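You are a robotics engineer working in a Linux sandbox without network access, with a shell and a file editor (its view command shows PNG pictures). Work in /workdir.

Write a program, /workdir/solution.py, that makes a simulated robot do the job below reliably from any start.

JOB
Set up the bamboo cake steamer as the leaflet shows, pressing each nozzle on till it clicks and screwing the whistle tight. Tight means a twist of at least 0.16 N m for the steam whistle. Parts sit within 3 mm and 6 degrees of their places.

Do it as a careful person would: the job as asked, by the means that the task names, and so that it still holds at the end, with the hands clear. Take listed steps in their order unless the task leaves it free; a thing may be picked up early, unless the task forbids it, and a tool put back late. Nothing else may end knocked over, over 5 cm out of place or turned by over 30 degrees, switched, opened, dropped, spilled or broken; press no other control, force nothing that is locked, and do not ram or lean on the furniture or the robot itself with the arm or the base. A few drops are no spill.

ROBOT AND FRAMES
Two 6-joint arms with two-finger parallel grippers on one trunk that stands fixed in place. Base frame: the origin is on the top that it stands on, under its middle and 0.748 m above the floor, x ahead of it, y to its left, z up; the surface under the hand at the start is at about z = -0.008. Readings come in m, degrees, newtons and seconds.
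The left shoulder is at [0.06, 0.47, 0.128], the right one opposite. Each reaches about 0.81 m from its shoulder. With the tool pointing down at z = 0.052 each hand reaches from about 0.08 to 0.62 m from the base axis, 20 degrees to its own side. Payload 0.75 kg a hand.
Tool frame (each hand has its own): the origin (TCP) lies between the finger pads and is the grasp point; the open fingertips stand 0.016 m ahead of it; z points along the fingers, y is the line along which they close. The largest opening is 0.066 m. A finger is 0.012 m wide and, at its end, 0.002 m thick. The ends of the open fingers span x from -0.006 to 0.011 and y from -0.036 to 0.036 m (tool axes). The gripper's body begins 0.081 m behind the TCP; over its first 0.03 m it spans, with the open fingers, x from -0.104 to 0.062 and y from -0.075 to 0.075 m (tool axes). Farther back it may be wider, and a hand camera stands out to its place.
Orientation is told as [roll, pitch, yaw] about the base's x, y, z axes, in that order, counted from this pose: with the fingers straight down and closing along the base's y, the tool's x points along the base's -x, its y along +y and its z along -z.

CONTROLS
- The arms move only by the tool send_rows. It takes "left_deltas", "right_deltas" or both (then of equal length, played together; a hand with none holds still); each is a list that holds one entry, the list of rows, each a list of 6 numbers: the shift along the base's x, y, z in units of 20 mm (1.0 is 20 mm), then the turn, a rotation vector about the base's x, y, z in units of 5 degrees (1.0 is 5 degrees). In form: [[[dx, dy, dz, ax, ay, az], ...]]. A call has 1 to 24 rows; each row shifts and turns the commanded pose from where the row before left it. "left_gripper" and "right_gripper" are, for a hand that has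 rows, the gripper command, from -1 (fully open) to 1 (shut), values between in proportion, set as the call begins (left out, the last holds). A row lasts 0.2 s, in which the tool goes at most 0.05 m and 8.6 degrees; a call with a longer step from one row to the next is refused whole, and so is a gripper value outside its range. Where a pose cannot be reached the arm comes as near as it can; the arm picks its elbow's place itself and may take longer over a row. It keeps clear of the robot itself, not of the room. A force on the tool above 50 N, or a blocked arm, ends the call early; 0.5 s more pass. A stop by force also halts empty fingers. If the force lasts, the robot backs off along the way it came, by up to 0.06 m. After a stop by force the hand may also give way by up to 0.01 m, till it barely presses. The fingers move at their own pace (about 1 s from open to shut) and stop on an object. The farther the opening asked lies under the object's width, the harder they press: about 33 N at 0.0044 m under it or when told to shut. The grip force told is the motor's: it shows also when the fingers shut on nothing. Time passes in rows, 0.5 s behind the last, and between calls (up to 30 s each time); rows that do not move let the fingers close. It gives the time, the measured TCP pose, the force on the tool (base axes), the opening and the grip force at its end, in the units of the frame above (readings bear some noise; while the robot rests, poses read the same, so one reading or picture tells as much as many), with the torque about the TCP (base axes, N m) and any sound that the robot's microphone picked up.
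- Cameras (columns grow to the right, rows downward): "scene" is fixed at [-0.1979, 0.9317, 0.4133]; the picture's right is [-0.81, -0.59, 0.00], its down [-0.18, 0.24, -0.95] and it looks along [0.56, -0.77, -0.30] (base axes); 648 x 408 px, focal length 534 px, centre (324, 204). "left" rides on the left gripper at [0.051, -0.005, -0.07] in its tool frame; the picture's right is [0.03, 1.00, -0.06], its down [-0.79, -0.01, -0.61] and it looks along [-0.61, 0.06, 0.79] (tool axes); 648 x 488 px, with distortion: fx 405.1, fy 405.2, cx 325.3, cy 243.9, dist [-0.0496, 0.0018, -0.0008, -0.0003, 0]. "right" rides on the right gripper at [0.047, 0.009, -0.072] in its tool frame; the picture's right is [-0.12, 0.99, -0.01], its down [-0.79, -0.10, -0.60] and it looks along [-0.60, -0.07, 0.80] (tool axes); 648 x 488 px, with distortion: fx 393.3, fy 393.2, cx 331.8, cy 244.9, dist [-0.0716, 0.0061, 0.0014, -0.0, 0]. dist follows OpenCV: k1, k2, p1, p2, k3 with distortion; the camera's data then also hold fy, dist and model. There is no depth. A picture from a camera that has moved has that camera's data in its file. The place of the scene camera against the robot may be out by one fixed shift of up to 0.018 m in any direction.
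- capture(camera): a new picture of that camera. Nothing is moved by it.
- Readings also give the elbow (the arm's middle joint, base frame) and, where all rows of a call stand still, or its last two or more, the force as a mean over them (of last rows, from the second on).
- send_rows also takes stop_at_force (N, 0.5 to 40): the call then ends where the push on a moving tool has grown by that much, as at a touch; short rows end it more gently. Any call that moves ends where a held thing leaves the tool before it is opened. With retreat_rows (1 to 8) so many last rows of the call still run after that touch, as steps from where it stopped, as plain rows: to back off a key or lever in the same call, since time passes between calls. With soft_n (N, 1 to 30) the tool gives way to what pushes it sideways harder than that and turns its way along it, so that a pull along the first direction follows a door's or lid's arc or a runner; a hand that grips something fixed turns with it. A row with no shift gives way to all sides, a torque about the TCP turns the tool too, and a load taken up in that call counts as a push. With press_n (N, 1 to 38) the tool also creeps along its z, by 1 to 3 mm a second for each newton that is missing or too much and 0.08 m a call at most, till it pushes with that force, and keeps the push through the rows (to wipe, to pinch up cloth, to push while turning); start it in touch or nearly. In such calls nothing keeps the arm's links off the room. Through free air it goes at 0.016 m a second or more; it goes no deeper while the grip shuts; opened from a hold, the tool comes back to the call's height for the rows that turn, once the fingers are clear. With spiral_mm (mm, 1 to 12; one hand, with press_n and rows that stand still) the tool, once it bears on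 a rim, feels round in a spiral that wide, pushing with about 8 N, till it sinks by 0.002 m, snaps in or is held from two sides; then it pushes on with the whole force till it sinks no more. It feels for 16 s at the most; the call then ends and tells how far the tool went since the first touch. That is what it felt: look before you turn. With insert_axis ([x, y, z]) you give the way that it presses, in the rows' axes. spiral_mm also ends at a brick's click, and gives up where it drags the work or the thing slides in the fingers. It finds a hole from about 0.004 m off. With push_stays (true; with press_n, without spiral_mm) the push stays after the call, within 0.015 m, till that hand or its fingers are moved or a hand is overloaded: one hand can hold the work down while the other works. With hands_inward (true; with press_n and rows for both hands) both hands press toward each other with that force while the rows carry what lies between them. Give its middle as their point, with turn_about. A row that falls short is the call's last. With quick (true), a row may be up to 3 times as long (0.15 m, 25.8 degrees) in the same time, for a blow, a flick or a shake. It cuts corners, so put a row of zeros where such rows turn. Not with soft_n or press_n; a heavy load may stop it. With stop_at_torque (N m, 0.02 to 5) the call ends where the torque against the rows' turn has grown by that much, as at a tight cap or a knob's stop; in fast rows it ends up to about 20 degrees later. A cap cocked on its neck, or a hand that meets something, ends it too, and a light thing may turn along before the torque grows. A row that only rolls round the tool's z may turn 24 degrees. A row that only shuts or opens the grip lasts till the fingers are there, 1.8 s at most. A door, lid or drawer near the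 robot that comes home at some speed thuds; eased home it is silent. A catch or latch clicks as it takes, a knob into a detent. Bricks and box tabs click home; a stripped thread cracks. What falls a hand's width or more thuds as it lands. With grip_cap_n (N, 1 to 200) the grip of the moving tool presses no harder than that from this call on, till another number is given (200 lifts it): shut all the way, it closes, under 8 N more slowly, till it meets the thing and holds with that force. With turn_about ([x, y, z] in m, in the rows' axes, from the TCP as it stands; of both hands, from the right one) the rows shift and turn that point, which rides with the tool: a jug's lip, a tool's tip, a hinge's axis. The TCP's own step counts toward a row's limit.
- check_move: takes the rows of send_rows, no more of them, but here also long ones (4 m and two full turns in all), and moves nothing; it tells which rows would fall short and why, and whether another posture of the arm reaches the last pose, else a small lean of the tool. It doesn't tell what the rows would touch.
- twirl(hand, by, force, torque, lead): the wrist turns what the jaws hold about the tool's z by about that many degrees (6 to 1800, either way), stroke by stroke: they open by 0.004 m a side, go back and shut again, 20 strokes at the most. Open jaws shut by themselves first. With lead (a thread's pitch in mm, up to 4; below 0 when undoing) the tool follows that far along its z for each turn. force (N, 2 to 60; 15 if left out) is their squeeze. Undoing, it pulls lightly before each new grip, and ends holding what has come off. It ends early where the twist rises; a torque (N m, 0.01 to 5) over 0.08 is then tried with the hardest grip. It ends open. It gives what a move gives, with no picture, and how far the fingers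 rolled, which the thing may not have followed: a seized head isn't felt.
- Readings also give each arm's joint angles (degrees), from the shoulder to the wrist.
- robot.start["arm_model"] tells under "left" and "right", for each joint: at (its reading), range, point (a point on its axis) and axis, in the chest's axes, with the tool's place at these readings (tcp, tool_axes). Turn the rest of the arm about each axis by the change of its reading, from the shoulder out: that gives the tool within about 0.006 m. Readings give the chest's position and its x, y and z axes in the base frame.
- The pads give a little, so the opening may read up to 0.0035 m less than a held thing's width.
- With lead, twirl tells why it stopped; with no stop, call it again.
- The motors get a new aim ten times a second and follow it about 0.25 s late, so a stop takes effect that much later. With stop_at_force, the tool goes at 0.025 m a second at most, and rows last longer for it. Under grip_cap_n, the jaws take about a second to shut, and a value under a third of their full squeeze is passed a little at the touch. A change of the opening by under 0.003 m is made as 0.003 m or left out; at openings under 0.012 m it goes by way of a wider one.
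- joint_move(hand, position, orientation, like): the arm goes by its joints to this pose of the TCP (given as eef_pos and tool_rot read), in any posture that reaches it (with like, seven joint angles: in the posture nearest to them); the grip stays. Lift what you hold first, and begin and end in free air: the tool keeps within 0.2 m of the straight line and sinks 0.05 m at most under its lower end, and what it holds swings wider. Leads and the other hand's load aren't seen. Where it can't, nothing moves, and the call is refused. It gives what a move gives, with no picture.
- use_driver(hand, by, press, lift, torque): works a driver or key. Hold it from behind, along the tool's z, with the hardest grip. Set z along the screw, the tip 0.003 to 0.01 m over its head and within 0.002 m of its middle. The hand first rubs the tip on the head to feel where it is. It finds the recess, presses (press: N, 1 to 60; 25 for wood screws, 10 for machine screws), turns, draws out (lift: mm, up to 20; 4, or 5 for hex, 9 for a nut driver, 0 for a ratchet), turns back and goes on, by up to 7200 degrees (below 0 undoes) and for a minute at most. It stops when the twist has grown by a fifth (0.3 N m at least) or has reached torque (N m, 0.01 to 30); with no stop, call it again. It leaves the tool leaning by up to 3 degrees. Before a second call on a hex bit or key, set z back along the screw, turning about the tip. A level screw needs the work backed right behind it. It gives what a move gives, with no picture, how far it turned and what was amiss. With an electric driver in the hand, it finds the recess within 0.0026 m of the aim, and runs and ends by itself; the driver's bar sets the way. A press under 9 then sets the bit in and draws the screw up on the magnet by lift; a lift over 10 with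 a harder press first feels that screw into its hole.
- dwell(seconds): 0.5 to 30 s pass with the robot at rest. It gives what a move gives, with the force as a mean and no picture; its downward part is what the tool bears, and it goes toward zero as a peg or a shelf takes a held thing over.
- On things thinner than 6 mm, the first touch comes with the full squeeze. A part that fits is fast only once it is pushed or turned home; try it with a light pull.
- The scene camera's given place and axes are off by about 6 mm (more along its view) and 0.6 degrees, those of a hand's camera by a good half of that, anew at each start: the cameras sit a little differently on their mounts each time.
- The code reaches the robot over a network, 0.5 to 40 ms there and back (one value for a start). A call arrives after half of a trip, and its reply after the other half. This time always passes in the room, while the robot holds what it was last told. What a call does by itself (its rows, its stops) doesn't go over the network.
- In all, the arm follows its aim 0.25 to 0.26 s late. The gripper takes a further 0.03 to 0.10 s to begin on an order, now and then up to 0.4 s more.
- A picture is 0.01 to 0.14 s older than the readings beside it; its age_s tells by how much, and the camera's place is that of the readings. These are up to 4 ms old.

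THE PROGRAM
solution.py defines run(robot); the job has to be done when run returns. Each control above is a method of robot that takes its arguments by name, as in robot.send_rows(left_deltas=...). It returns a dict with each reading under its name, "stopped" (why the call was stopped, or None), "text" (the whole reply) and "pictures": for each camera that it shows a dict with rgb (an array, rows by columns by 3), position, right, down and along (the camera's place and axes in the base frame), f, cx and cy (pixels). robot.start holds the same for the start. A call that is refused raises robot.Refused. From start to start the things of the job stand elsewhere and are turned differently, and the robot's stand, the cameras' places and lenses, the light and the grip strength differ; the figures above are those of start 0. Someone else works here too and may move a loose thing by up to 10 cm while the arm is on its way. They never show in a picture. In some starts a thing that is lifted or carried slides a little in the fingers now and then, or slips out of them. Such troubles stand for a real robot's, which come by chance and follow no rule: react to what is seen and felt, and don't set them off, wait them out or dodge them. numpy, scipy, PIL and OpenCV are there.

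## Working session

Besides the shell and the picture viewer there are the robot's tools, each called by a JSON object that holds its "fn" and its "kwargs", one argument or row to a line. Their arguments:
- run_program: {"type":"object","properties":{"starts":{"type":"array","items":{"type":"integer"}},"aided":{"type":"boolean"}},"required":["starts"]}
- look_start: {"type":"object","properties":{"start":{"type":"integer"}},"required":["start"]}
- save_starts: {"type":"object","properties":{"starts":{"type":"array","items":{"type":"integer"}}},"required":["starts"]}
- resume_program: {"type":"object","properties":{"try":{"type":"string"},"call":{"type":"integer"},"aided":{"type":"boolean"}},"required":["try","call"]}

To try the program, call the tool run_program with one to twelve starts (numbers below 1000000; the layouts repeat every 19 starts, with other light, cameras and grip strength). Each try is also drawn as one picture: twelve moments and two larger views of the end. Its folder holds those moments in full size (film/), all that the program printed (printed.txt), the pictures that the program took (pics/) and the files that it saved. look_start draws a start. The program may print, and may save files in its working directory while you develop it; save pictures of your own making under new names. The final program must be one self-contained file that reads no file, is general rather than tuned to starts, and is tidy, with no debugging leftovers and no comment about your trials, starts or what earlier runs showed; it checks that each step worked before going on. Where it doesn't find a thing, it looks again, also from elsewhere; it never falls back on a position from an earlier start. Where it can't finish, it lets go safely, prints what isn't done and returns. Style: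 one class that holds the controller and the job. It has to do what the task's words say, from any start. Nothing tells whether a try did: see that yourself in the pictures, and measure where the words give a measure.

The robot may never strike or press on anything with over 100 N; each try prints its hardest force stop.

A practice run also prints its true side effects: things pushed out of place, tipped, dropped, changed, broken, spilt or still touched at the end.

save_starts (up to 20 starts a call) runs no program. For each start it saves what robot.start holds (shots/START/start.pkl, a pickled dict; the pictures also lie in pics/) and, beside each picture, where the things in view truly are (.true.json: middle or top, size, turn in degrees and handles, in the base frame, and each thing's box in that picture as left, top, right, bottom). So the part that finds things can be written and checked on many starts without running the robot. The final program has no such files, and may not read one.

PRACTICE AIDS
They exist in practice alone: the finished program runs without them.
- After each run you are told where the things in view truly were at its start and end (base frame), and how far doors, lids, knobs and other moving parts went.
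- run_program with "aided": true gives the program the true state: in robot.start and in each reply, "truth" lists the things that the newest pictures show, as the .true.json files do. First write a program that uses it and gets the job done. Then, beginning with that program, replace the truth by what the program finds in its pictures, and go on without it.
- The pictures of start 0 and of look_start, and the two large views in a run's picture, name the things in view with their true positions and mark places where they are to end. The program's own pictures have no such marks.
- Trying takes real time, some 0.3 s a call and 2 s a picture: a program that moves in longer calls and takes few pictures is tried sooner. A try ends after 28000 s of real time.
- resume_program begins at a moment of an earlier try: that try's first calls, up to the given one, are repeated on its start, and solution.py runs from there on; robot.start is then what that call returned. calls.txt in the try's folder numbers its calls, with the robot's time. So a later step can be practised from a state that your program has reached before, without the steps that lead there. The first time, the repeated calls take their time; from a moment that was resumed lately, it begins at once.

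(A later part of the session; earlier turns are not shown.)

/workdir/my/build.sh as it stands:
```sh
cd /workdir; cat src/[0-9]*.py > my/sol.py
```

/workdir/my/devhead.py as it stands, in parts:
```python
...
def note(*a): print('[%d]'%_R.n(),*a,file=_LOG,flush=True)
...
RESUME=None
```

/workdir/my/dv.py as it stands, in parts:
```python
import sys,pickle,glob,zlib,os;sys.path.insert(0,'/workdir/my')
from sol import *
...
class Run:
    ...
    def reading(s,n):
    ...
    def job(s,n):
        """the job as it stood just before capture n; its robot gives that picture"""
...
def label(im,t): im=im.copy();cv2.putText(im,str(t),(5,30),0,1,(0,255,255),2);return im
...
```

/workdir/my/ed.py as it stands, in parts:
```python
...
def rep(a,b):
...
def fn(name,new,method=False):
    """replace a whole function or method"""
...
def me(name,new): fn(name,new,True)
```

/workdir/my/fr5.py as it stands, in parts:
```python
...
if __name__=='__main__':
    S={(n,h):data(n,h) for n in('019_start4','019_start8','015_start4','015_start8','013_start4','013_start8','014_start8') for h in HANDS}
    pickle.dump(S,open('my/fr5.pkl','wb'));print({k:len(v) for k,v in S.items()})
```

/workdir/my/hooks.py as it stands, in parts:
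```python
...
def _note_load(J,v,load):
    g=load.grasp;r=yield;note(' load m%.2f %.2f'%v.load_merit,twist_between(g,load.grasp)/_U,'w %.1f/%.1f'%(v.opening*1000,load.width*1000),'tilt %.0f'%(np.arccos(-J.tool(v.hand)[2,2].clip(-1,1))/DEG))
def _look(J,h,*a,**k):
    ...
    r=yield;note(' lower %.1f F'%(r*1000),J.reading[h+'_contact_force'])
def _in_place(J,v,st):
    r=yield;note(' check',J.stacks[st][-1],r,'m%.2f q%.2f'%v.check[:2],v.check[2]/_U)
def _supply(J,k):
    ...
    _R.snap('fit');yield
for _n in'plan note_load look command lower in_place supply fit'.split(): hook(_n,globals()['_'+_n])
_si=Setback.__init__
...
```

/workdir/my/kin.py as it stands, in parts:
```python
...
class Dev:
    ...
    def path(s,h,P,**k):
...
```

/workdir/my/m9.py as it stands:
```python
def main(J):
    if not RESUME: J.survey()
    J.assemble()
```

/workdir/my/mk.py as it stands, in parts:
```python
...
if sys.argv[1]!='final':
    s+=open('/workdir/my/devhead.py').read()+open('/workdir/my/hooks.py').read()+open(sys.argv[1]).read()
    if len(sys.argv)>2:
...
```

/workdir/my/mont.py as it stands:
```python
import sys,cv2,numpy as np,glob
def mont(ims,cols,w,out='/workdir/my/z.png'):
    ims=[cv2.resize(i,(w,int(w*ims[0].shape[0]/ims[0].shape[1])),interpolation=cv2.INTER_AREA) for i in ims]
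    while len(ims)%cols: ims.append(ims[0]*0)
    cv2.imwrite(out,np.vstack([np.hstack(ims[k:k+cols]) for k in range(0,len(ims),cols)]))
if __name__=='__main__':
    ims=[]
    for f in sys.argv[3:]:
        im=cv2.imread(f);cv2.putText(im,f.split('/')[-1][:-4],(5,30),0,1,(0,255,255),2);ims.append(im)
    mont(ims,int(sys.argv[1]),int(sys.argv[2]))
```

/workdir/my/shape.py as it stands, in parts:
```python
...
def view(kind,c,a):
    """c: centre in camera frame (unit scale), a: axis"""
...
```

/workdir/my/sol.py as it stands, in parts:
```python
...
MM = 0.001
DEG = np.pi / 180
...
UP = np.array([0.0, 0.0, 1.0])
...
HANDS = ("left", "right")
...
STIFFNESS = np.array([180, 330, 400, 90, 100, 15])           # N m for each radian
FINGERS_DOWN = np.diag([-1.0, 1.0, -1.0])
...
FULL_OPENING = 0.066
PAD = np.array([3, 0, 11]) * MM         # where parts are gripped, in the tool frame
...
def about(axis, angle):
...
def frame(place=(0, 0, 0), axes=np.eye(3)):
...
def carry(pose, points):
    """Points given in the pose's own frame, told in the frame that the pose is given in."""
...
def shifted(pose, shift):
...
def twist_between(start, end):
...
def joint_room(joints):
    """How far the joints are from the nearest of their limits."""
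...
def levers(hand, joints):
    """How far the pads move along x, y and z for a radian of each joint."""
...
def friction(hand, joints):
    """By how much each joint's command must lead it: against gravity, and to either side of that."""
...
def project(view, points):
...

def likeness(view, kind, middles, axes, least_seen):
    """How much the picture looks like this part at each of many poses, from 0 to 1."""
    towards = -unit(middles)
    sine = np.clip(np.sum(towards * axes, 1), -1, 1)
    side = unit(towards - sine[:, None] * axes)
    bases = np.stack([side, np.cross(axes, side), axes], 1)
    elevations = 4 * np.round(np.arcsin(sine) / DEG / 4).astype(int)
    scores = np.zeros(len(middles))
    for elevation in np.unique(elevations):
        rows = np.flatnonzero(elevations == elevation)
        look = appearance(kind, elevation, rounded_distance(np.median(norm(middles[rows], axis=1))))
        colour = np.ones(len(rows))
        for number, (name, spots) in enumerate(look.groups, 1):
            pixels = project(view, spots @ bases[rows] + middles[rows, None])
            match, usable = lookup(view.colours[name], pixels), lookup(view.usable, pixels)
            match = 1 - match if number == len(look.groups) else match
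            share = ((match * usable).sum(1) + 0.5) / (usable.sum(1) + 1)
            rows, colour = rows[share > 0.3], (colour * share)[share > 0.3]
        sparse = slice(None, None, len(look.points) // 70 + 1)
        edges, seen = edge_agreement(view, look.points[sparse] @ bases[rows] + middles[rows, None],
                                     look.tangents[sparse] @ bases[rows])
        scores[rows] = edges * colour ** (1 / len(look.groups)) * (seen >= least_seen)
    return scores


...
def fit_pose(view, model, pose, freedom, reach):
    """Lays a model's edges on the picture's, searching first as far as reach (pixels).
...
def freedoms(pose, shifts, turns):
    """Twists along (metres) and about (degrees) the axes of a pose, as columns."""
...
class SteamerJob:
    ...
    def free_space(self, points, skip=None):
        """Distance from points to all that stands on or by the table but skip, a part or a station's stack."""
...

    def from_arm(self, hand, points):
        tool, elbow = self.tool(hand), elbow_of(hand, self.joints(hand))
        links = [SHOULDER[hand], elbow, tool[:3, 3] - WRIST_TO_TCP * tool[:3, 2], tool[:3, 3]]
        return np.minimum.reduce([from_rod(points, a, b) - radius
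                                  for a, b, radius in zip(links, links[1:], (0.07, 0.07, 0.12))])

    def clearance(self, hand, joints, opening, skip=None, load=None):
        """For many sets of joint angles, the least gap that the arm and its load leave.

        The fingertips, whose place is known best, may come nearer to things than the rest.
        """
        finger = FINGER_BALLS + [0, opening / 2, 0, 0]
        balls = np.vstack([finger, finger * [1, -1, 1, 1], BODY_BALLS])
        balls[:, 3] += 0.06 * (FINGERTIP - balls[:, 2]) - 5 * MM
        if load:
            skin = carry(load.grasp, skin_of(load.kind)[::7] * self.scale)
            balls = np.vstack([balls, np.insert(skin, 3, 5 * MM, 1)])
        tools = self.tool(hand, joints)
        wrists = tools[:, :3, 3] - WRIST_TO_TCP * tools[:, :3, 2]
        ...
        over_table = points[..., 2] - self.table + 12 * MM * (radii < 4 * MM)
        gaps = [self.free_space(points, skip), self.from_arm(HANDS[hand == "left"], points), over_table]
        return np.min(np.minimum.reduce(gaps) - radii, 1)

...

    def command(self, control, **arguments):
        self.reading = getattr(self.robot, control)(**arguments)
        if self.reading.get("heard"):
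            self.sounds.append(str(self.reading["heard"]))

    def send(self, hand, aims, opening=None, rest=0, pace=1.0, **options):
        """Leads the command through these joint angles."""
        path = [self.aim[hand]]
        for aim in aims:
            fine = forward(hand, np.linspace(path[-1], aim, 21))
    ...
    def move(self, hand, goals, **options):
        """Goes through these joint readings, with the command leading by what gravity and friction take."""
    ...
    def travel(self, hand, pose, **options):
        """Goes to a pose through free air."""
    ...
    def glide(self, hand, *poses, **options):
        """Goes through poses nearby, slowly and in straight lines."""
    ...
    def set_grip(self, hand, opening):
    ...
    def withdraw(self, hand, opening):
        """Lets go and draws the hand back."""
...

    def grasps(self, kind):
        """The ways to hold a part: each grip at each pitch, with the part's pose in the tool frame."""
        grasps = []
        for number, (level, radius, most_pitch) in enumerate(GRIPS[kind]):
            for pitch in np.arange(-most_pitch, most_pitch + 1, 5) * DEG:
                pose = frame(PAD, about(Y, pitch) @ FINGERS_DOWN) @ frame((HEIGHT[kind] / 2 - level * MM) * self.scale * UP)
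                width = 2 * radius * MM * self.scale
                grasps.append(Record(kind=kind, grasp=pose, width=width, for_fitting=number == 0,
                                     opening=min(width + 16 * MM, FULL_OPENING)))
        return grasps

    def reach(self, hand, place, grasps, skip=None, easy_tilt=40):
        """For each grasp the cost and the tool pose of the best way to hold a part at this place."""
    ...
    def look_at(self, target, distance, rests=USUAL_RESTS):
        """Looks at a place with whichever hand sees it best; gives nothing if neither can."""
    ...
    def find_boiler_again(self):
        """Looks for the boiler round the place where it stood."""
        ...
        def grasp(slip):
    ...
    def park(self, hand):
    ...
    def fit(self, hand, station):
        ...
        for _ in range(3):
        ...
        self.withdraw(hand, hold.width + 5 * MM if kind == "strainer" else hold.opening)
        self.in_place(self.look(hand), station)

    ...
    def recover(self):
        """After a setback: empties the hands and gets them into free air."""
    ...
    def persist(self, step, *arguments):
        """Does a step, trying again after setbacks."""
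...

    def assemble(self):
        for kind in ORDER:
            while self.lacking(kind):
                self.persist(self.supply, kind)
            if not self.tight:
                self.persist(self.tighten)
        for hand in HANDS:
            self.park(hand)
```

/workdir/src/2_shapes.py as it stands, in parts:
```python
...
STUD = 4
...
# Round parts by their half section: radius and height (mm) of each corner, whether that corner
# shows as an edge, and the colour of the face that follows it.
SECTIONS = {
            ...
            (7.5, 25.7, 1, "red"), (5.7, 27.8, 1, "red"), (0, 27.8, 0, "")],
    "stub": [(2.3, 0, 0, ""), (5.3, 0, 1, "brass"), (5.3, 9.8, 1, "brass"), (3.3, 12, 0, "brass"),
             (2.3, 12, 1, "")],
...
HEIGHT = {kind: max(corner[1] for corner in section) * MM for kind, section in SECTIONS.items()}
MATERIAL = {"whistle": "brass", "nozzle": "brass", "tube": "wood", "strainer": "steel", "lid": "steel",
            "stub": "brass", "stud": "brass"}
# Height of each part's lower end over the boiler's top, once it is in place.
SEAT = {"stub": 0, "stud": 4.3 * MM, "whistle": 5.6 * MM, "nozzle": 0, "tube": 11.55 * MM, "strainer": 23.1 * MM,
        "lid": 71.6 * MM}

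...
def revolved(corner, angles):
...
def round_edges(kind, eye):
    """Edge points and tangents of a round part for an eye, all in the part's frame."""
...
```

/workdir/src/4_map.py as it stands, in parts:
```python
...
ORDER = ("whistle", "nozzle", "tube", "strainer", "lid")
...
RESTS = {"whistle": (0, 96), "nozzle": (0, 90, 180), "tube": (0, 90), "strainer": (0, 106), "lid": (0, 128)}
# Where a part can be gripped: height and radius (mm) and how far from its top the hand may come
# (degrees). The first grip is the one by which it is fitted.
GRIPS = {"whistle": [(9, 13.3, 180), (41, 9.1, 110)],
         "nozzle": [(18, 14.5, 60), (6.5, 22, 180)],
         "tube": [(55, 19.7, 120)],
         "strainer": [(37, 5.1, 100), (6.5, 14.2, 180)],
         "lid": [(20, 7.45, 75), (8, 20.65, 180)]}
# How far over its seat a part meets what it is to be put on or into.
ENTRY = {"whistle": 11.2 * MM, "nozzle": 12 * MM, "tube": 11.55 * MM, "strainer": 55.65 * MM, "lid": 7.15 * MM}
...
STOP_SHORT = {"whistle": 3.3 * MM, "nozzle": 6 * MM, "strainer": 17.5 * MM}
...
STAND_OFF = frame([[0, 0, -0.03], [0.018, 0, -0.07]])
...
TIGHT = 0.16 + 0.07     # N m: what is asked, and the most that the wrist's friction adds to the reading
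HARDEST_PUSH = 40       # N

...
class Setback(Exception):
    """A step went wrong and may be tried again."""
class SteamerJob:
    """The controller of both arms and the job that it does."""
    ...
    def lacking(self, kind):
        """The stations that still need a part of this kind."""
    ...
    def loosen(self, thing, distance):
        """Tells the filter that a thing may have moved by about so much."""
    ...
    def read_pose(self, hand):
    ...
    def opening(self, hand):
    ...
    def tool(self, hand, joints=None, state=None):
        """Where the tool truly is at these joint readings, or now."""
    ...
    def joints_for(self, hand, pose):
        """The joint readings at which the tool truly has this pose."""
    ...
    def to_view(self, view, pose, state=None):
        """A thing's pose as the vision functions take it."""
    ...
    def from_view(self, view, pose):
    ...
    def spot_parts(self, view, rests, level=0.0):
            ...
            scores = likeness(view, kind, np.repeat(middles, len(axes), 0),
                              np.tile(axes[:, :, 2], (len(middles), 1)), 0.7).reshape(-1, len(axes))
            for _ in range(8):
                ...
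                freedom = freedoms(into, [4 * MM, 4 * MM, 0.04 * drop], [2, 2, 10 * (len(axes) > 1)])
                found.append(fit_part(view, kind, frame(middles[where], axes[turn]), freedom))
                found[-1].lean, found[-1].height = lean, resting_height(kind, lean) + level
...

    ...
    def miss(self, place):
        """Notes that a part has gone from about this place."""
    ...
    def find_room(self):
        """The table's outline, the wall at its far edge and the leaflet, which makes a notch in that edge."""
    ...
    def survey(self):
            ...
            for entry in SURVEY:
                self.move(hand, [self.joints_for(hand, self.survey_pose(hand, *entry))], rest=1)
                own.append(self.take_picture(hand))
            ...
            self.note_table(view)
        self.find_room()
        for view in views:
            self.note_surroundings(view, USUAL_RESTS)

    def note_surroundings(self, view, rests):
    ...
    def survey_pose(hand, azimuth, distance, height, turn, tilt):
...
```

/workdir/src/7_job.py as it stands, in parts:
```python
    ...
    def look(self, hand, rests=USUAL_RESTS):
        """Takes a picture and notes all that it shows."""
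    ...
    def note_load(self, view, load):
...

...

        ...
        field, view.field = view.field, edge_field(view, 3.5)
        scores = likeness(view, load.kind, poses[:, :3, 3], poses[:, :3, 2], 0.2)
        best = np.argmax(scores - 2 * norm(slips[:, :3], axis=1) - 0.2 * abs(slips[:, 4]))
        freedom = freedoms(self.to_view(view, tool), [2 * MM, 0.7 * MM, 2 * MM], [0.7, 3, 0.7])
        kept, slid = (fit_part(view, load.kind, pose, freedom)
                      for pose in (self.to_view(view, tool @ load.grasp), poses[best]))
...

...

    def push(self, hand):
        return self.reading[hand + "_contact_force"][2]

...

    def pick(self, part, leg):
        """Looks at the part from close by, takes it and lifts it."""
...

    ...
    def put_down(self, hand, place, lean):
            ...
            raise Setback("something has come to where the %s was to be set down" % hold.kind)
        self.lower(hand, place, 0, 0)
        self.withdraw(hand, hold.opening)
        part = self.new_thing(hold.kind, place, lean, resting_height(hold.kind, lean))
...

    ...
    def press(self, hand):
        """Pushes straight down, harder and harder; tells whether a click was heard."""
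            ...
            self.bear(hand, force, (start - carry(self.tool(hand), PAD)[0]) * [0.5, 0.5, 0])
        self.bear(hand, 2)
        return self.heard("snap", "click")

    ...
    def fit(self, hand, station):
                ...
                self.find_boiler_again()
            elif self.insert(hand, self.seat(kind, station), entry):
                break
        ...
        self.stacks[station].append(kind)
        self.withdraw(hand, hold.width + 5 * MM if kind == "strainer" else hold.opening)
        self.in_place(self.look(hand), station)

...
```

```bash
cd /workdir && cp -r src my/src_b && cat > my/e1.py <<'E'
import sys;sys.path.insert(0,'my')
from ed import *
# grips
rep('''# Where a part can be gripped: height and radius (mm) and how far from its top the hand may come
# (degrees). The first grip is the one by which it is fitted.
GRIPS = {"whistle": [(9, 13.3, 180), (41, 9.1, 110)],
         "nozzle": [(18, 14.5, 60), (6.5, 22, 180)],
         "tube": [(55, 19.7, 120)],
         "strainer": [(37, 5.1, 100), (6.5, 14.2, 180)],
         "lid": [(20, 7.45, 75), (8, 20.65, 180)]}''','''# Where a part can be gripped: height, radius and the open fingers' play (mm), and how far from its top
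# the hand may come (degrees). The first grip is the one by which it is fitted.
GRIPS = {"whistle": [(9.5, 13.3, 8, 180), (41, 9.1, 8, 110)],
         "nozzle": [(19.5, 14.5, 5, 60), (6.5, 22, 8, 180)],
         "tube": [(55, 19.7, 8, 120)],
         "strainer": [(37, 5.1, 8, 100), (6.5, 14.2, 8, 180)],
         "lid": [(20, 7.45, 8, 75), (8, 20.65, 8, 180)]}''')
me('grasps','''
    def grasps(self, kind):
        """The ways to hold a part: each grip at each pitch, with the part's pose in the tool frame."""
        grasps = []
        for number, (level, radius, play, most_pitch) in enumerate(GRIPS[kind]):
            width, middle = 2 * radius * MM * self.scale, (HEIGHT[kind] / 2 - level * MM) * self.scale
            for pitch in np.arange(-most_pitch, most_pitch + 1, 5) * DEG:
                grasps.append(Record(kind=kind, grasp=frame(PAD, about(Y, pitch) @ FINGERS_DOWN) @ frame(middle * UP),
                                     width=width, opening=min(width + 2 * play * MM, FULL_OPENING),
                                     for_fitting=number == 0))
        return grasps
''')
# the other arm is always parked
me('from_arm','')
rep('''        gaps = [self.free_space(points, skip), self.from_arm(HANDS[hand == "left"], points), over_table]
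        return np.min(np.minimum.reduce(gaps) - radii, 1)''','''        return np.min(np.minimum(self.free_space(points, skip), over_table) - radii, 1)''')
# likeness without the surround
rep('''def likeness(view, kind, middles, axes, least_seen):
    """How much the picture looks like this part at each of many poses, from 0 to 1."""''','''def likeness(view, kind, middles, axes, least_seen=0.2, stands_out=False):
    """How much the picture looks like this part at each of many poses, from 0 to 1.

    A part that stands out has to differ in colour from what is round it.
    """''')
rep('''        colour = np.ones(len(rows))
        for number, (name, spots) in enumerate(look.groups, 1):''','''        colour, groups = np.ones(len(rows)), look.groups if stands_out else look.groups[:-1]
        for number, (name, spots) in enumerate(groups, 1):''')
rep("colour ** (1 / len(look.groups))","colour ** (1 / max(len(groups), 1))")
fn('fit_part','''
def fit_part(view, kind, pose, freedom, stands_out=False):
    reach = 3 * MM * view.focal[0] / norm(pose[:3, 3])
    fit = fit_pose(view, lambda eye: round_edges(kind, eye), pose, freedom, reach)
    score = likeness(view, kind, fit.pose[None, :3, 3], fit.pose[None, :3, 2], stands_out=stands_out)[0]
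    fit.kind, fit.merit = kind, np.sqrt(fit.quality * max(score, 0))
    return fit
''')
rep("(len(middles), 1)), 0.7).reshape","(len(middles), 1)), 0.7, True).reshape")
rep("frame(middles[where], axes[turn]), freedom))","frame(middles[where], axes[turn]), freedom, True))")
rep("poses[:, :3, 2], 0.2)","poses[:, :3, 2])")
# the strainer's knob
rep('''    "stub": [(2.3, 0''','''    "knob": [(0, 0, 0, ""), (5.1, 0, 0, ""), (5.1, 6.6, 1, "steel"), (3.8, 7.7, 0, "steel"), (0, 7.7, 0, "")],
    "stub": [(2.3, 0''')
rep('''            "stub": "brass", "stud": "brass"}''','''            "knob": "steel", "stub": "brass", "stud": "brass"}''')
rep('''        "lid": 71.6 * MM}''','''        "knob": 58 * MM, "lid": 71.6 * MM}''')
rep('''# shows as an edge, and the colour of the face that follows it.''','''# shows as an edge, and the colour of the face that follows it. The knob is the strainer's upper end.''')
me('command','''
    def command(self, control, **arguments):
        try:
            self.reading = getattr(self.robot, control)(**arguments)
        except self.robot.Refused as refusal:
            raise Setback("the robot refused a move: %s" % refusal)
        if self.reading.get("heard"):
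            self.sounds.append(str(self.reading["heard"]))
''')
me('settle','''
    def off(self, hand, pose):
        """How far the pads are from where this tool pose has them."""
        return (carry(self.tool(hand), PAD) - carry(pose, PAD))[0]

    def settle(self, hand, pose, tolerance):
        """Glides to a pose, and corrects if the pads miss it in height, or sideways by more than so much."""
        too_low = 0
        for _ in range(4):
            self.glide(hand, shifted(pose, -too_low * UP))
            off = self.off(hand, pose)
            if norm(off[:2]) < tolerance and (abs(off[2]) < 2 * MM or self.push(hand) > TOUCH):
                break
            too_low = np.clip(-off[2], 0, MM)

    def push(self, hand):
        return self.reading[hand + "_contact_force"][2]

    def strain(self, hand, force, shift):
        """The change of the joints' command that adds this force at the pads and moves them by this shift."""
        lever = levers(hand, self.joints(hand))
        give = lever / STIFFNESS
        return (force + shift @ inv(give @ lever.T)) @ give

    def bear(self, hand, force, shift=np.zeros(3)):
        """Sets the downward push of a hand that is in touch."""
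        self.send(hand, [self.aim[hand] + self.strain(hand, (self.push(hand) - force) * UP, shift)], rest=2)

    def relax(self, hand):
        """Takes all push off a hand that is in touch."""
        joints = self.joints(hand)
        self.send(hand, [joints + friction(hand, joints)[0]], rest=1)

    def feel_round(self, hand, size):
        """Slides what the hand presses on a rim in a widening spiral, so that it sinks in."""
        shares = np.linspace(0.3, 1, 23)
        spiral = revolved((size * shares, 0), 27 * shares)
        self.send(hand, [*self.aim[hand] + self.strain(hand, 3 * spiral, 2 * MM * spiral), self.aim[hand]])
''')
s=open('src/7_job.py').read();i=s.index('    def push(');j=s.index('    def pick(');open('src/7_job.py','w').write(s[:i]+s[j:])
rep('''HARDEST_PUSH = 40       # N''','''TOUCH = 5.5             # N: more than the joints' friction shows as an upward force
HARDEST_PUSH = 40       # N''')
me('lower','''
    def holding_pose(self, hand, place):
        """The tool pose that has the held part at this place, turned about its axis as it is now."""
        load = self.tool(hand) @ self.held[hand].grasp
        turn = Rotation.align_vectors(place[:3, 2], load[:3, 2])[0].as_matrix()
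        return frame(place[:3, 3], turn @ load[:3, :3]) @ inv(self.held[hand].grasp)

    def lower(self, hand, pose, beyond=7 * MM):
        """Lowers the hand till it touches, or to so far beyond a pose; returns its height over that pose."""
        start = goal = height = self.off(hand, pose)[2]
        touch = TOUCH + np.clip(self.push(hand), 0, 1.5)
        while goal > -beyond:
            stride = np.clip(3 * (start - height - 5 * MM), 6 * MM, 15 * MM)
            goal = max(min(goal - 2 * MM, max(height - stride, 0)), -beyond)
            self.glide(hand, shifted(pose, goal * UP))
            height = self.off(hand, pose)[2]
            if self.push(hand) > touch:
                self.bear(hand, 4)
                break
        return height
''')
rep('''        self.lower(hand, place, 0, 0)
''','''        pose = self.holding_pose(hand, place)
        self.glide(hand, shifted(pose, 7 * MM * UP))
        self.lower(hand, pose)
''')
me('insert','''
    def insert(self, hand, seat):
        """Lowers the held part into its seat and fastens it; tells whether it went home."""
        kind = self.held[hand].kind
        end = STOP_SHORT.get(kind, 0) * self.scale
        depth, pose = ENTRY[kind] * self.scale - end, self.holding_pose(hand, shifted(seat, end * UP))
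        self.glide(hand, shifted(pose, (depth + 9 * MM) * UP))
        self.settle(hand, shifted(pose, (depth + 3 * MM) * UP), MM)
        for size in (0, 1, 1.4, 1.8):
            if size:
                self.feel_round(hand, size)
            if self.lower(hand, pose, 0 if kind == "strainer" else 7 * MM) < min(depth / 2, 8 * MM):
                return kind != "nozzle" or self.press(hand)
        return False
''')
rep("self.insert(hand, self.seat(kind, station), entry)","self.insert(hand, self.seat(kind, station))")
rep('''        self.bear(hand, 2)
''','''        self.relax(hand)
''')
me('in_place','''
    def misplacement(self, view, station):
        """The twist from the place of a station's last part to where the picture shows it, if it does."""
        kind = self.stacks[station][-1].replace("strainer", "knob")
        seat = self.seat(kind, station)
        seen = self.to_view(view, seat)
        fit = fit_part(view, kind, seen, freedoms(seen, [2 * MM] * 3, [3, 3, 0]))
        view.check = (fit.merit, fit.quality, twist_between(seat, self.from_view(view, fit.pose)))
        return twist_between(seat, self.from_view(view, fit.pose)) if fit.merit > 0.4 else np.full(6, np.inf)

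    def in_place(self, view, station):
        """Whether the picture shows the station's last part where it belongs."""
        error = self.misplacement(view, station)
        if station == STUD and not self.tight:
            error[2] -= STOP_SHORT["whistle"]
        return norm(error[:2]) < 2.5 * MM and abs(error[2]) < 2.5 * MM and norm(error[3:5]) < 5 * DEG
''')
E
python my/e1.py && sh my/build.sh && grep check runs/019_start8/dev.txt | cut -c1-100 && python - <<'E'
import sys;sys.path.insert(0,'/workdir/my')
from dv import *
R=Run('019_start8');U=np.repeat([MM,DEG],3)
for n in(578,598,620,641,662):
    J,h=R.job(n);g=J.held[h].grasp;v=J.look(h);print(n,np.round(v.load_merit,2).tolist(),twist_between(g,J.held[h].grasp)/U)
for n in(506,525,547,566,578):
    J,h=R.job(n);v=J.look(h)
    for st in range(4):
        J.stacks[st]=J.stacks[st][:4];had=J.stacks[st][-1];J.stacks[st]=J.stacks[st][:3]+['strainer'];r=J.in_place(v,st);print(n,st,had,r,'%.2f %.2f'%v.check[:2],v.check[2]/U)
E
```

```text
[111]  check whistle False m0.68 q0.67 [ 0.1 -0.6  3.9  0.1 -0.2  0. ]
[177]  check whistle True m0.74 q0.72 [ 1.  -0.2  0.4  0.   0.   0. ]
[246]  check nozzle True m0.74 q0.72 [ 0.3  0.   0.5  0.1  0.2 -0. ]
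[278]  check nozzle True m0.70 q0.68 [ 0.1  0.2  0.5 -0.1  0.1  0. ]
[320]  check nozzle True m0.73 q0.70 [ 0.1 -0.1  0.1  0.   0.   0. ]
[364]  check nozzle True m0.79 q0.76 [-0.   0.2  0.2 -0.   0.2  0. ]
[386]  check tube True m0.56 q0.67 [ 0.8 -0.7  1.2  0.2  0.  -0. ]
[407]  check tube True m0.64 q0.74 [ 0.4 -0.6  0.9  0.1  0.1 -0. ]
[428]  check tube True m0.70 q0.78 [ 0.1 -0.6  0.4  0.2  0.2 -0. ]
[469]  check tube True m0.81 q0.82 [ 0.2 -0.3  0.6 -0.1 -0.1  0. ]
[506]  check strainer False m0.20 q0.25 [-0.3 -0.7  1.4 -1.5  1.4 -0. ]
[525]  check strainer False m0.12 q0.13 [ 0.5  1.3 -0.4  1.7  0.2  0. ]
[547]  check strainer False m0.38 q0.29 [ 0.7  0.5 -2.  -2.4 -0.5  0. ]
[566]  check strainer False m0.00 q0.22 [-1.   0.4  1.9 -0.8  1.9  0. ]
578 [0.37, 0.63] [ 1.8 -0.   0.5 -0.  -0.2 -0. ]
598 [0.63, 0.63] [-0.2 -0.  -0.2 -0.  -0.3  0. ]
620 [0.69, 0.69] [-0.  -0.  -0.  -0.  -0.1  0. ]
641 [0.7, 0.7] [ 0.2 -0.   0.1 -0.   0.1  0. ]
662 [0.61, 0.61] [ 0.  -0.   0.  -0.  -0.1 -0. ]
506 0 tube False 0.00 0.00 [-0.  0.  0. -0.  0.  0.]
506 1 tube False 0.00 0.00 [-0.  0.  0. -0.  0.  0.]
506 2 tube False 0.00 0.00 [-0.  0.  0. -0.  0.  0.]
506 3 strainer True 0.68 0.65 [ 0.2 -0.1  1.5 -0.5 -0.1  0. ]
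525 0 tube False 0.00 0.00 [-0.  0.  0. -0. -0. -0.]
525 1 tube False 0.00 0.00 [ 0.  0.  0. -0. -0. -0.]
525 2 strainer False 0.21 0.31 [-0.4  0.1  0.1 -0.5  0.9 -0. ]
525 3 strainer True 0.65 0.71 [ 0.2  0.8  1.1  0.1 -0.1  0. ]
547 0 strainer True 0.44 0.30 [ 0.4  0.9 -0.3 -1.7 -0.1  0. ]
547 1 tube False 0.00 0.00 [ 0. -0. -0.  0.  0. -0.]
547 2 strainer False 0.00 0.00 [ 0.  0.  0.  0.  0. -0.]
547 3 strainer False 0.00 0.00 [ 0.  0. -0.  0.  0. -0.]
566 0 strainer False 0.00 0.42 [ 0.8  0.8  0.3 -0.3 -0.   0. ]
566 1 strainer True 0.44 0.39 [ 0.1  0.2  1.1 -1.  -0.4  0. ]
566 2 strainer False -0.00 0.00 [ 0.  0.  0.  0.  0. -0.]
566 3 strainer False 0.00 0.00 [ 0.  0. -0. -0. -0.  0.]
578 0 strainer False 0.00 0.00 [ 0.  0.  0.  0. -0.  0.]
578 1 strainer False 0.00 0.00 [ 0.  0.  0.  0. -0.  0.]
578 2 strainer False 0.34 0.31 [ 0.8  1.2  0.2  0.1 -0.4 -0. ]
578 3 strainer False 0.00 0.00 [-0. -0.  0.  0. -0.  0.]
```

```bash
cd /workdir && cat > my/kn.py <<'E'
import sys;sys.path.insert(0,'/workdir/my')
from dv import *
R=Run('019_start8');ims=[]
for n,st in((506,3),(525,2),(525,3),(547,0),(566,1),(566,0),(578,2),(469,1)):
    J,h=R.job(n);v=J.look(h);im=cv2.imread(R.files[n]);P=J.to_view(v,J.seat('knob',st));c=project(v,P[:3,3]);k=320/(0.044*400/P[2,3])
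    M=np.array([[k,0,160-k*c[0]],[0,k,160-k*c[1]]]);im=cv2.warpAffine(im,M,(320,320),flags=cv2.INTER_CUBIC)
    f=fit_part(v,'knob',P,freedoms(P,[2*MM]*3,[3,3,0]))
    for Q,col in((P,(255,255,0)),(f.pose,(0,0,255))):
        for u in project(v,carry(Q,round_edges('knob',inv(Q)[:3,3])[0])): cv2.circle(im,tuple((M@[*u,1]).astype(int)),1,col,-1)
    ims.append(label(im,n))
mont(ims,4,320)
E
python my/kn.py
```

```text
(no output)
```

View /workdir/my/z.png

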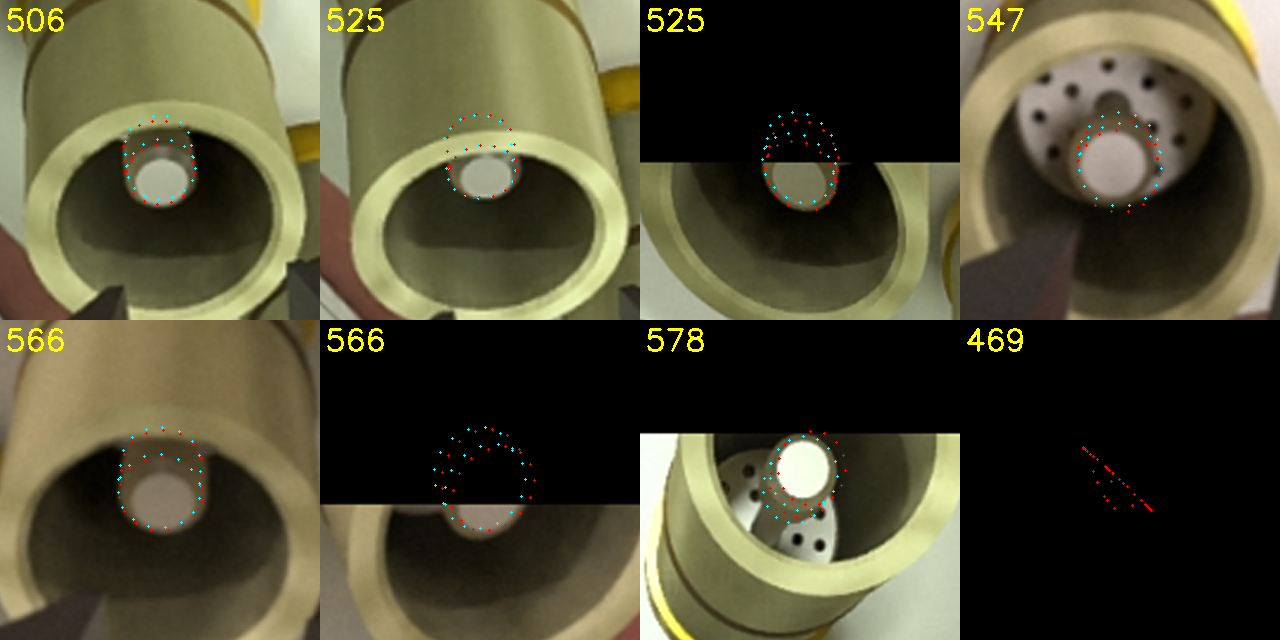

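```bash
cd /workdir && cat > my/e2.py <<'E'
import sys;sys.path.insert(0,'my')
from ed import *
rep('''[(0, 0, 0, ""), (5.1, 0, 0, ""), (5.1, 6.6, 1, "steel"), (3.8, 7.7, 0, "steel"), (0, 7.7, 0, "")]''','''[(0, 0, 0, ""), (3.9, 0.5, 1, "steel"), (0, 0.5, 0, "")]''')
rep('"knob": 58 * MM','"knob": 65.5 * MM')
rep("The knob is the strainer's upper end.","The knob is the strainer's flat top.")
me('tighten','''
    def stroke(self, hand, pose, opening):
        """Tool poses, 5 degrees apart, as far as the hand can turn clockwise round the stud through this pose."""
        axis = self.seat("whistle", STUD)
        arc = axis @ frame(axes=about(Z, np.arange(120, -121, -5) * DEG)) @ inv(axis) @ pose
        joints, middle = self.joints_for(hand, arc), len(arc) // 2
        room, gap = joint_room(joints), self.clearance(hand, joints, opening, self.stacks[STUD])
        barred = np.flatnonzero((room < min(room[middle] / 2, 12 * DEG)) | (gap < 5 * MM))
        return arc[barred[barred < middle].max(initial=-1) + 1:barred[barred > middle].min(initial=len(arc))]

    def turn_whistle(self, hand, arc, hold):
        """Grips the whistle, turns it along an arc and lets go; returns the twist, if that stopped it."""
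        self.settle(hand, arc[0], 1.2 * MM)
        if abs(self.off(hand, arc[0])[2]) > 4 * MM:
            raise Setback("the hand doesn't come to rest at the whistle")
        self.set_grip(hand, 0)
        if abs(self.opening(hand) + MM - hold.width) > 3 * MM:
            raise Setback("the fingers missed the whistle")
        step, twists, stopped = 0, [0], False
        while step < len(arc) - 1 and not stopped:
            step = min(step + (1 if max(twists[-2:]) > 0.1 else 6), len(arc) - 1)
            height = max(self.off(hand, arc[step])[2] - 0.4 * MM * (self.push(hand) < 3), -4 * MM)
            self.glide(hand, shifted(arc[step], height * UP))
            twists.append(-self.read_pose(hand)[:3, 2] @ self.reading[hand + "_torque"])
            stopped = twists[-1] > 1.5 * TIGHT or np.sum(np.array(twists) > TIGHT) >= 4
        self.set_grip(hand, hold.width + 9 * MM)
        if not stopped:
            self.move(hand, self.joints_for(hand, arc[:0:-1][1::3]))
        return max(twists) if stopped else None

    def tighten(self):
        """Screws down the whistle that sits on the stud, stroke by stroke, till it is tight."""
        grasps = [grasp for grasp in self.grasps("whistle") if grasp.for_fitting]
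        place, stack = self.seat("whistle", STUD), self.stacks[STUD]
        choices = [(cost, hand, tool) for hand in HANDS
                   for cost, tool in zip(*self.reach(hand, shifted(place, 2 * MM * UP), grasps, stack, 12))]
        cost, hand, pose = min(choices, key=lambda choice: choice[0])
        if not np.isfinite(cost):
            raise Setback("no hand gets at the whistle")
        self.park(HANDS[hand == "left"])
        self.travel(hand, pose @ STAND_OFF[1], opening=0.05)
        if not self.look(hand).boiler_seen:
            self.find_boiler_again()
            raise Setback("the boiler isn't where it was")
        pose = self.seat("whistle", STUD) @ inv(place) @ pose
        arc = self.stroke(hand, pose, grasps[0].opening)
        if len(arc) < 8:
            raise Setback("there is no room to turn the whistle")
        self.glide(hand, pose @ frame(-0.055 * UP), pose @ frame(-7 * MM * UP), opening=grasps[0].opening)
        if self.setbacks:       # it may be cocked on its thread
            self.turn_whistle(hand, arc[7::-1], grasps[0])
        for _ in range(500 // len(arc)):
            twist = self.turn_whistle(hand, arc, grasps[0])
            if twist:
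                break
        self.withdraw(hand, grasps[0].opening)
        if not twist or abs(self.inspect(STUD, self.look(hand))[2]) > 2 * MM:
            raise Setback("the whistle doesn't screw down")
        print("the whistle is tightened to %.2f N m" % twist)
        self.tight = True
''')
me('misplacement','''
    def misplacement(self, view, station):
        """The twist from the place of a station's last part to where the picture shows it, if it does."""
        kind = self.stacks[station][-1].replace("strainer", "knob")
        seat = self.seat(kind, station)
        seen = self.to_view(view, seat)
        fit = fit_part(view, kind, seen, freedoms(seen, [2 * MM] * 3, [3, 3, 0]))
        view.check = (fit.merit, fit.quality, twist_between(seat, self.from_view(view, fit.pose)))
        return twist_between(seat, self.from_view(view, fit.pose)) if fit.merit > 0.4 else np.full(6, np.inf)
''')
me('in_place','''
    def inspect(self, station, view):
        """Makes sure that a station's last part sits right, if need be from other sides; returns how far off."""
        kind = self.stacks[station][-1]
        highest = 2.5 * MM + (STOP_SHORT[kind] if station == STUD and not self.tight else 0)
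        for count in range(3):
            if count:
                view = self.look_at(self.seat(kind, station)[:3, 3] + HEIGHT[kind] / 2 * UP, 0.12 + 0.03 * count) or view
            error = self.misplacement(view, station)
            if norm(error[:2]) < 2.5 * MM and -3 * MM < error[2] < highest and norm(error[3:5]) < 5 * DEG:
                return error
        self.stacks[station].pop()
        self.miss(self.seat(kind, station)[:3, 3])
        raise Setback("the %s doesn't sit right" % kind)
''')
rep("self.in_place(self.look(hand), station)","self.inspect(station, self.look(hand))")
me('assemble','''
    def assemble(self):
        try:
            self.persist(self.survey)
            for kind in ORDER:
                while self.lacking(kind):
                    self.persist(self.supply, kind)
                if not self.tight:
                    self.persist(self.tighten)
            print("the steamer is set up")
        except Setback as setback:
            undone = ["fitting %d x %s" % (len(self.lacking(kind)), kind) for kind in ORDER if self.lacking(kind)]
            print("giving up, as %s. Not done: %s" % (setback, ", ".join(undone + ["tightening"] * (not self.tight))))
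        self.persist(self.stand_back)

    def stand_back(self):
        self.recover()
        for hand in HANDS:
            self.park(hand)


def run(robot):
    SteamerJob(robot).assemble()
''')
E
python my/e2.py && python - <<'E'
s=open('/workdir/my/hooks.py').read()
s=s.replace("def _in_place(J,v,st):\n    r=yield;note(' check',J.stacks[st][-1],r,","def _feel_round(J,h,size):\n    yield;note(' feel',size)\ndef _turn_whistle(J,h,arc,hold):\n    r=yield;note(' stroke',5*len(arc)-5,r)\ndef _misplacement(J,v,st):\n    r=yield;note(' check',J.stacks[st][-1],").replace("lower in_place","lower misplacement feel_round turn_whistle")
open('/workdir/my/hooks.py','w').write(s)
open('/workdir/my/m9.py','w').write('''def main(J):
    if RESUME: J.survey=int
    J.assemble()
''')
open('/workdir/my/m10.py','w').write('''def main(J):
    h='left' if J.held['left'] else 'right';kind=J.held[h].kind
    st=min(J.lacking(kind),key=lambda s:norm((J.seat(kind,s)-J.tool(h))[:2,3]));rng=np.random.default_rng(1)
    J.look(h);end=STOP_SHORT.get(kind,0)*J.scale;depth=ENTRY[kind]*J.scale-end
    for n in range(14):
        P=J.holding_pose(h,shifted(J.seat(kind,st),end*UP));o=revolved((rng.uniform(1,2.2)*MM,0),np.array(n*2.4));pose=shifted(P,o)
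        J.glide(h,shifted(pose,(depth+9*MM)*UP));J.settle(h,shifted(pose,(depth+3*MM)*UP),MM);out=[]
        for size in(0,1,1.4,1.8):
            if size: J.feel_round(h,size);out.append('s%s F%.0f'%(J.off(h,P)*1000,J.push(h)))
            z=J.lower(h,pose);out.append('l%s F%.0f'%(J.off(h,P)*1000,J.push(h)))
            if z<2.0*MM: break
        note('NOTE',o[:2]*1000,*out)
        J.glide(h,shifted(J.tool(h),(depth+25*MM)*UP))
        if n%4==3: J.look(h)
''')
E
python my/mk.py my/m10.py runs/019_start8 186
```

```text
(no output)
```

{"fn": "resume_program", "kwargs": {
  "try": "019_start8",
  "call": 186
}}

```text
start 8: the program ran to its end; ended at 567 s after 200 calls; force stops 0; side effects: putu nozzle is still touched; picture: runs/020_start8/film.png
truly, at the start (base frame, m): cake boiler middle [0.394, 0.003, 0.039], turned -89.0 degrees; bamboo tube middle [0.36, 0.238, 0.027], turned 29.0 degrees; bamboo tube middle [0.566, 0.527, 0.027], turned 40.0 degrees; tube strainer middle [0.056, -0.09, 0.014], turned 112.0 degrees; tube lid middle [0.543, -0.337, 0.006], turned 25.0 degrees; bamboo tube middle [0.462, 0.394, 0.027], turned 115.0 degrees; tube strainer middle [0.199, 0.322, 0.014], turned 155.0 degrees; tube lid middle [0.22, 0.035, 0.006], turned 116.0 degrees; bamboo tube middle [0.429, 0.283, 0.027], turned -83.0 degrees; tube strainer middle [0.198, -0.332, 0.014], turned 179.0 degrees; steam nozzle middle [0.372, 0.385, 0.004], turned -108.0 degrees; steam nozzle middle [0.658, 0.374, 0.004], turned -113.0 degrees; steam nozzle middle [0.593, 0.38, 0.004], turned 3.0 degrees; steam whistle middle [0.354, -0.258, 0.004], turned 7.0 degrees; leaflet middle [0.612, 0.02, 0.121], turned -99.0 degrees
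truly, at the end (base frame, m): cake boiler middle [0.397, 0.006, 0.039], turned -89.0 degrees; bamboo tube middle [0.36, 0.238, 0.027], turned 29.0 degrees; tube strainer middle [0.155, 0.104, 0.014], turned -103.0 degrees; tube lid middle [0.179, -0.082, 0.006], turned -149.0 degrees; bamboo tube middle [0.566, 0.527, 0.027], turned 40.0 degrees; tube strainer middle [0.056, -0.09, 0.014], turned 112.0 degrees; tube lid middle [0.543, -0.337, 0.006], turned 25.0 degrees; bamboo tube middle [0.462, 0.394, 0.027], turned 115.0 degrees; tube strainer middle [0.199, 0.322, 0.014], turned 155.0 degrees; tube lid middle [0.22, 0.035, 0.006], turned 116.0 degrees; bamboo tube middle [0.429, 0.283, 0.027], turned -83.0 degrees; tube strainer middle [0.198, -0.332, 0.014], turned 179.0 degrees; tube lid middle [0.285, -0.313, 0.006], turned -31.0 degrees; steam nozzle middle [0.372, 0.385, 0.004], turned -108.0 degrees; steam nozzle middle [0.658, 0.374, 0.004], turned -113.0 degrees; steam nozzle middle [0.593, 0.38, 0.004], turned 3.0 degrees
calls 386 cpu 2
```

```bash
cd /workdir && grep -E 'NOTE|load|look|EVENT' runs/020*/dev.txt | sed 's/  */ /g' | cut -c1-200
```

```text
[187] load m0.79 0.80 [-0.2 -0. -0.1 -0. 0.1 0. ] w 29.4/31.0 tilt 15
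[187] look r [0. 0. 0.] [0, -1, 0, 0, 0]
[205] NOTE [1.6 0. ] l[1.4 1.5 5.2] F-3 s[1.7 2.5 6. ] F3 l[0.4 0.8 3.9] F9 s[2.7 1.7 4.5] F10 l[2.5 1.1 3.9] F1 s[2.8 2. 3.9] F12 l[2.5 1.3 1.8] F9
[218] NOTE [-1.6 1.4] l[1.1 1.7 4. ] F6 s[1.9 1.5 2. ] F10 l[2. 1.4 0. ] F9
[232] NOTE [ 0.1 -1.2] l[0.5 1.1 2.3] F2 s[0.7 1.8 2.6] F11 l[0.5 1.5 0.8] F5 s[-0.7 0.3 0.8] F1 l[-0.6 0.3 -0. ] F2
[247] NOTE [1.3 1.7] l[0.8 1.8 5. ] F6 s[1.6 2.9 6.3] F6 l[0.7 1.6 4.7] F4 s[0.9 2.1 4.2] F10 l[0.9 2. 4.2] F5 s[3.9 6.4 7. ] F0 l[1.3 1.6 3.8] F2
[249] load m0.80 0.79 [ 0. -0.1 -0.1 0. 0.7 -0. ] w 29.4/31.0 tilt 15
[249] look r [ 0.1 0.1 -0. ] [0, -1, 0, 0, 0]
[258] NOTE [-1.4 -0.2] l[-0.4 0.8 2.7] F7 s[ 0.2 1. -0.2] F10 l[ 0.2 1. -0.2] F5
[273] NOTE [ 1.3 -0.8] l[1.4 0.5 3.9] F3 s[1. 0.5 3.8] F-1 l[1.1 0.7 3.5] F5 s[2. 1.7 2.4] F2 l[ 1.5 1.2 -0.5] F9
[282] NOTE [-0.5 1.9] l[1.5 1.4 0. ] F8
[292] NOTE [-0.7 -1.3] l[1.2 1.5 0.4] F3
[294] load m0.80 0.80 [ 0. -0. -0. 0. 0.4 -0. ] w 29.4/31.0 tilt 16
[294] look r [ 0.1 0.1 -0. ] [0, -1, 0, 0, 0]
[312] NOTE [1.6 0.6] l[2. 1.5 5. ] F-1 s[3.2 2.2 6. ] F1 l[1.7 1.7 4.4] F6 s[2.9 2.5 4.5] F4 l[2.4 1.1 3.7] F6 s[4.5 2.7 2.8] F2 l[ 4.1 2.3 -0.6] F5
[327] NOTE [-1. 0.4] l[1.8 1.6 4. ] F3 s[0.4 2.6 5.6] F1 l[2. 1.3 4.6] F5 s[1.6 0.7 0.2] F7 l[1.6 0.7 0.2] F3
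[341] NOTE [ 0.8 -1.7] l[ 0.9 -0.1 3.9] F-0 s[0.9 0.5 4.1] F9 l[0.6 0.1 2.6] F4 s[1.2 0.3 0.3] F8 l[ 1.1 0.4 -0.5] F13
[361] NOTE [0.5 1.6] l[1.8 2.9 5.8] F3 s[3.6 2.5 6.2] F4 l[1.3 1.3 3.9] F4 s[2.6 1.8 2.1] F9 l[2.6 1.8 2. ] F6 s[2.5 2.3 2. ] F4 l[ 2.4 1.9 -0.8] F11
[363] load m0.80 0.80 [ 0. -0. -0. 0. 0.2 -0. ] w 29.4/31.0 tilt 16
[363] look r [0.1 0.1 0. ] [0, -1, 0, 0, 0]
[375] NOTE [-1.2 -0.7] l[0.5 0.8 3.5] F4 s[0.5 1.2 2. ] F3 l[0.6 1.2 2. ] F3
[385] NOTE [ 1.9 -0.4] l[2.3 1.6 3.6] F4 s[1.6 1.6 1.8] F8 l[1.5 1.5 1.6] F6
```

```bash
cd /workdir && cat > my/bo.py <<'E'
import sys;sys.path.insert(0,'/workdir/my')
from dv import *
for name in sys.argv[1:]:
    R=Run(name);last=None;out=[]
    for i in range(R.n0,R.n0+len(R.log)):
        for t in R[i][2].get('truth') or []:
            if 'boiler' in t['name']:
                c=(np.round(np.array(t['centre'][:2])*1000,1).tolist(),t['yaw'])
                if c!=last: out.append('%d %s %s'%(i,*c))
                last=c
    print(name,' | '.join(out[:30]))
E
python my/bo.py 019_start8 019_start4
```

```text
019_start8 0 [394.0, 3.0] -89.0 | 116 [394.0, 4.0] -89.0 | 118 [394.0, 3.0] -89.0 | 122 [394.0, 4.0] -89.0 | 129 [395.0, 4.0] -89.0 | 130 [394.0, 3.0] -90.0 | 134 [394.0, 3.0] -89.0 | 145 [394.0, 3.0] -90.0 | 149 [394.0, 3.0] -89.0 | 150 [395.0, 3.0] -89.0 | 159 [394.0, 3.0] -89.0 | 166 [395.0, 4.0] -89.0
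019_start4 0 [404.0, -130.0] 88.0
```

```bash
cd /workdir && cat > my/e3.py <<'E'
import sys;sys.path.insert(0,'my')
from ed import *
rep('''        self.settle(hand, shifted(pose, (depth + 3 * MM) * UP), MM)
''','''        self.settle(hand, shifted(pose, (depth + 3 * MM) * UP), MM)
        self.loosen(self.boiler, 0.7 * MM)
''')
rep('''        self.withdraw(hand, grasps[0].opening)
''','''        self.withdraw(hand, grasps[0].opening)
        self.loosen(self.boiler, MM)
''')
rep('''                self.move(hand, [self.joints_for(hand, self.survey_pose(hand, *entry))], rest=1)''','''                entry += self.random.uniform(-1, 1, 5) * [6, 0.01, 0.01, 25, 5] * (self.setbacks > 0)
                self.move(hand, [self.joints_for(hand, self.survey_pose(hand, *entry))], rest=1)''')
rep('''        self.find_room()
''','''        self.find_room()
        if not (self.boiler and self.room):
            raise Setback("the boiler or the leaflet can't be made out")
''')
E
python my/e3.py && python my/mk.py my/m9.py && cat > my/ev.py <<'E'
"""short digest of dev.txt"""
import sys,glob,re
for d in sorted(glob.glob('/workdir/runs/'+sys.argv[1]+('' if 'start' in sys.argv[1] else '*')),key=lambda d:int(d.split('start')[-1])):
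    L=open(d+'/dev.txt').read().split('\n');c=lambda w:sum(w in l for l in L)
    print('==',d.split('/')[-1],'plans',c('PLAN'),'looks',c(' look '),'snaps',c('snap'),'feels',c(' feel '),'strokes',c(' stroke '),[l.split()[-2] for l in L if ' stroke ' in l][-1:])
    for l in L:
        x=[float(a) for a in re.findall(r'-?\d+\.\d*',l)]
        if 'SETBACK' in l or 'NOTE' in l or ('EVENT' in l and 'None snap' not in l) or (' check' in l and (x[0]<.47 or max(map(abs,x[2:4]))>1.7 or abs(x[4])>(5 if 'whistle' in l else 2))) or (' load' in l and (max(x[:2])<.45 or max(map(abs,x[2:5]))>2.5 or abs(x[6])>5)): print(re.sub(' +',' ',l)[:170])
E
```

```text
(no output)
```

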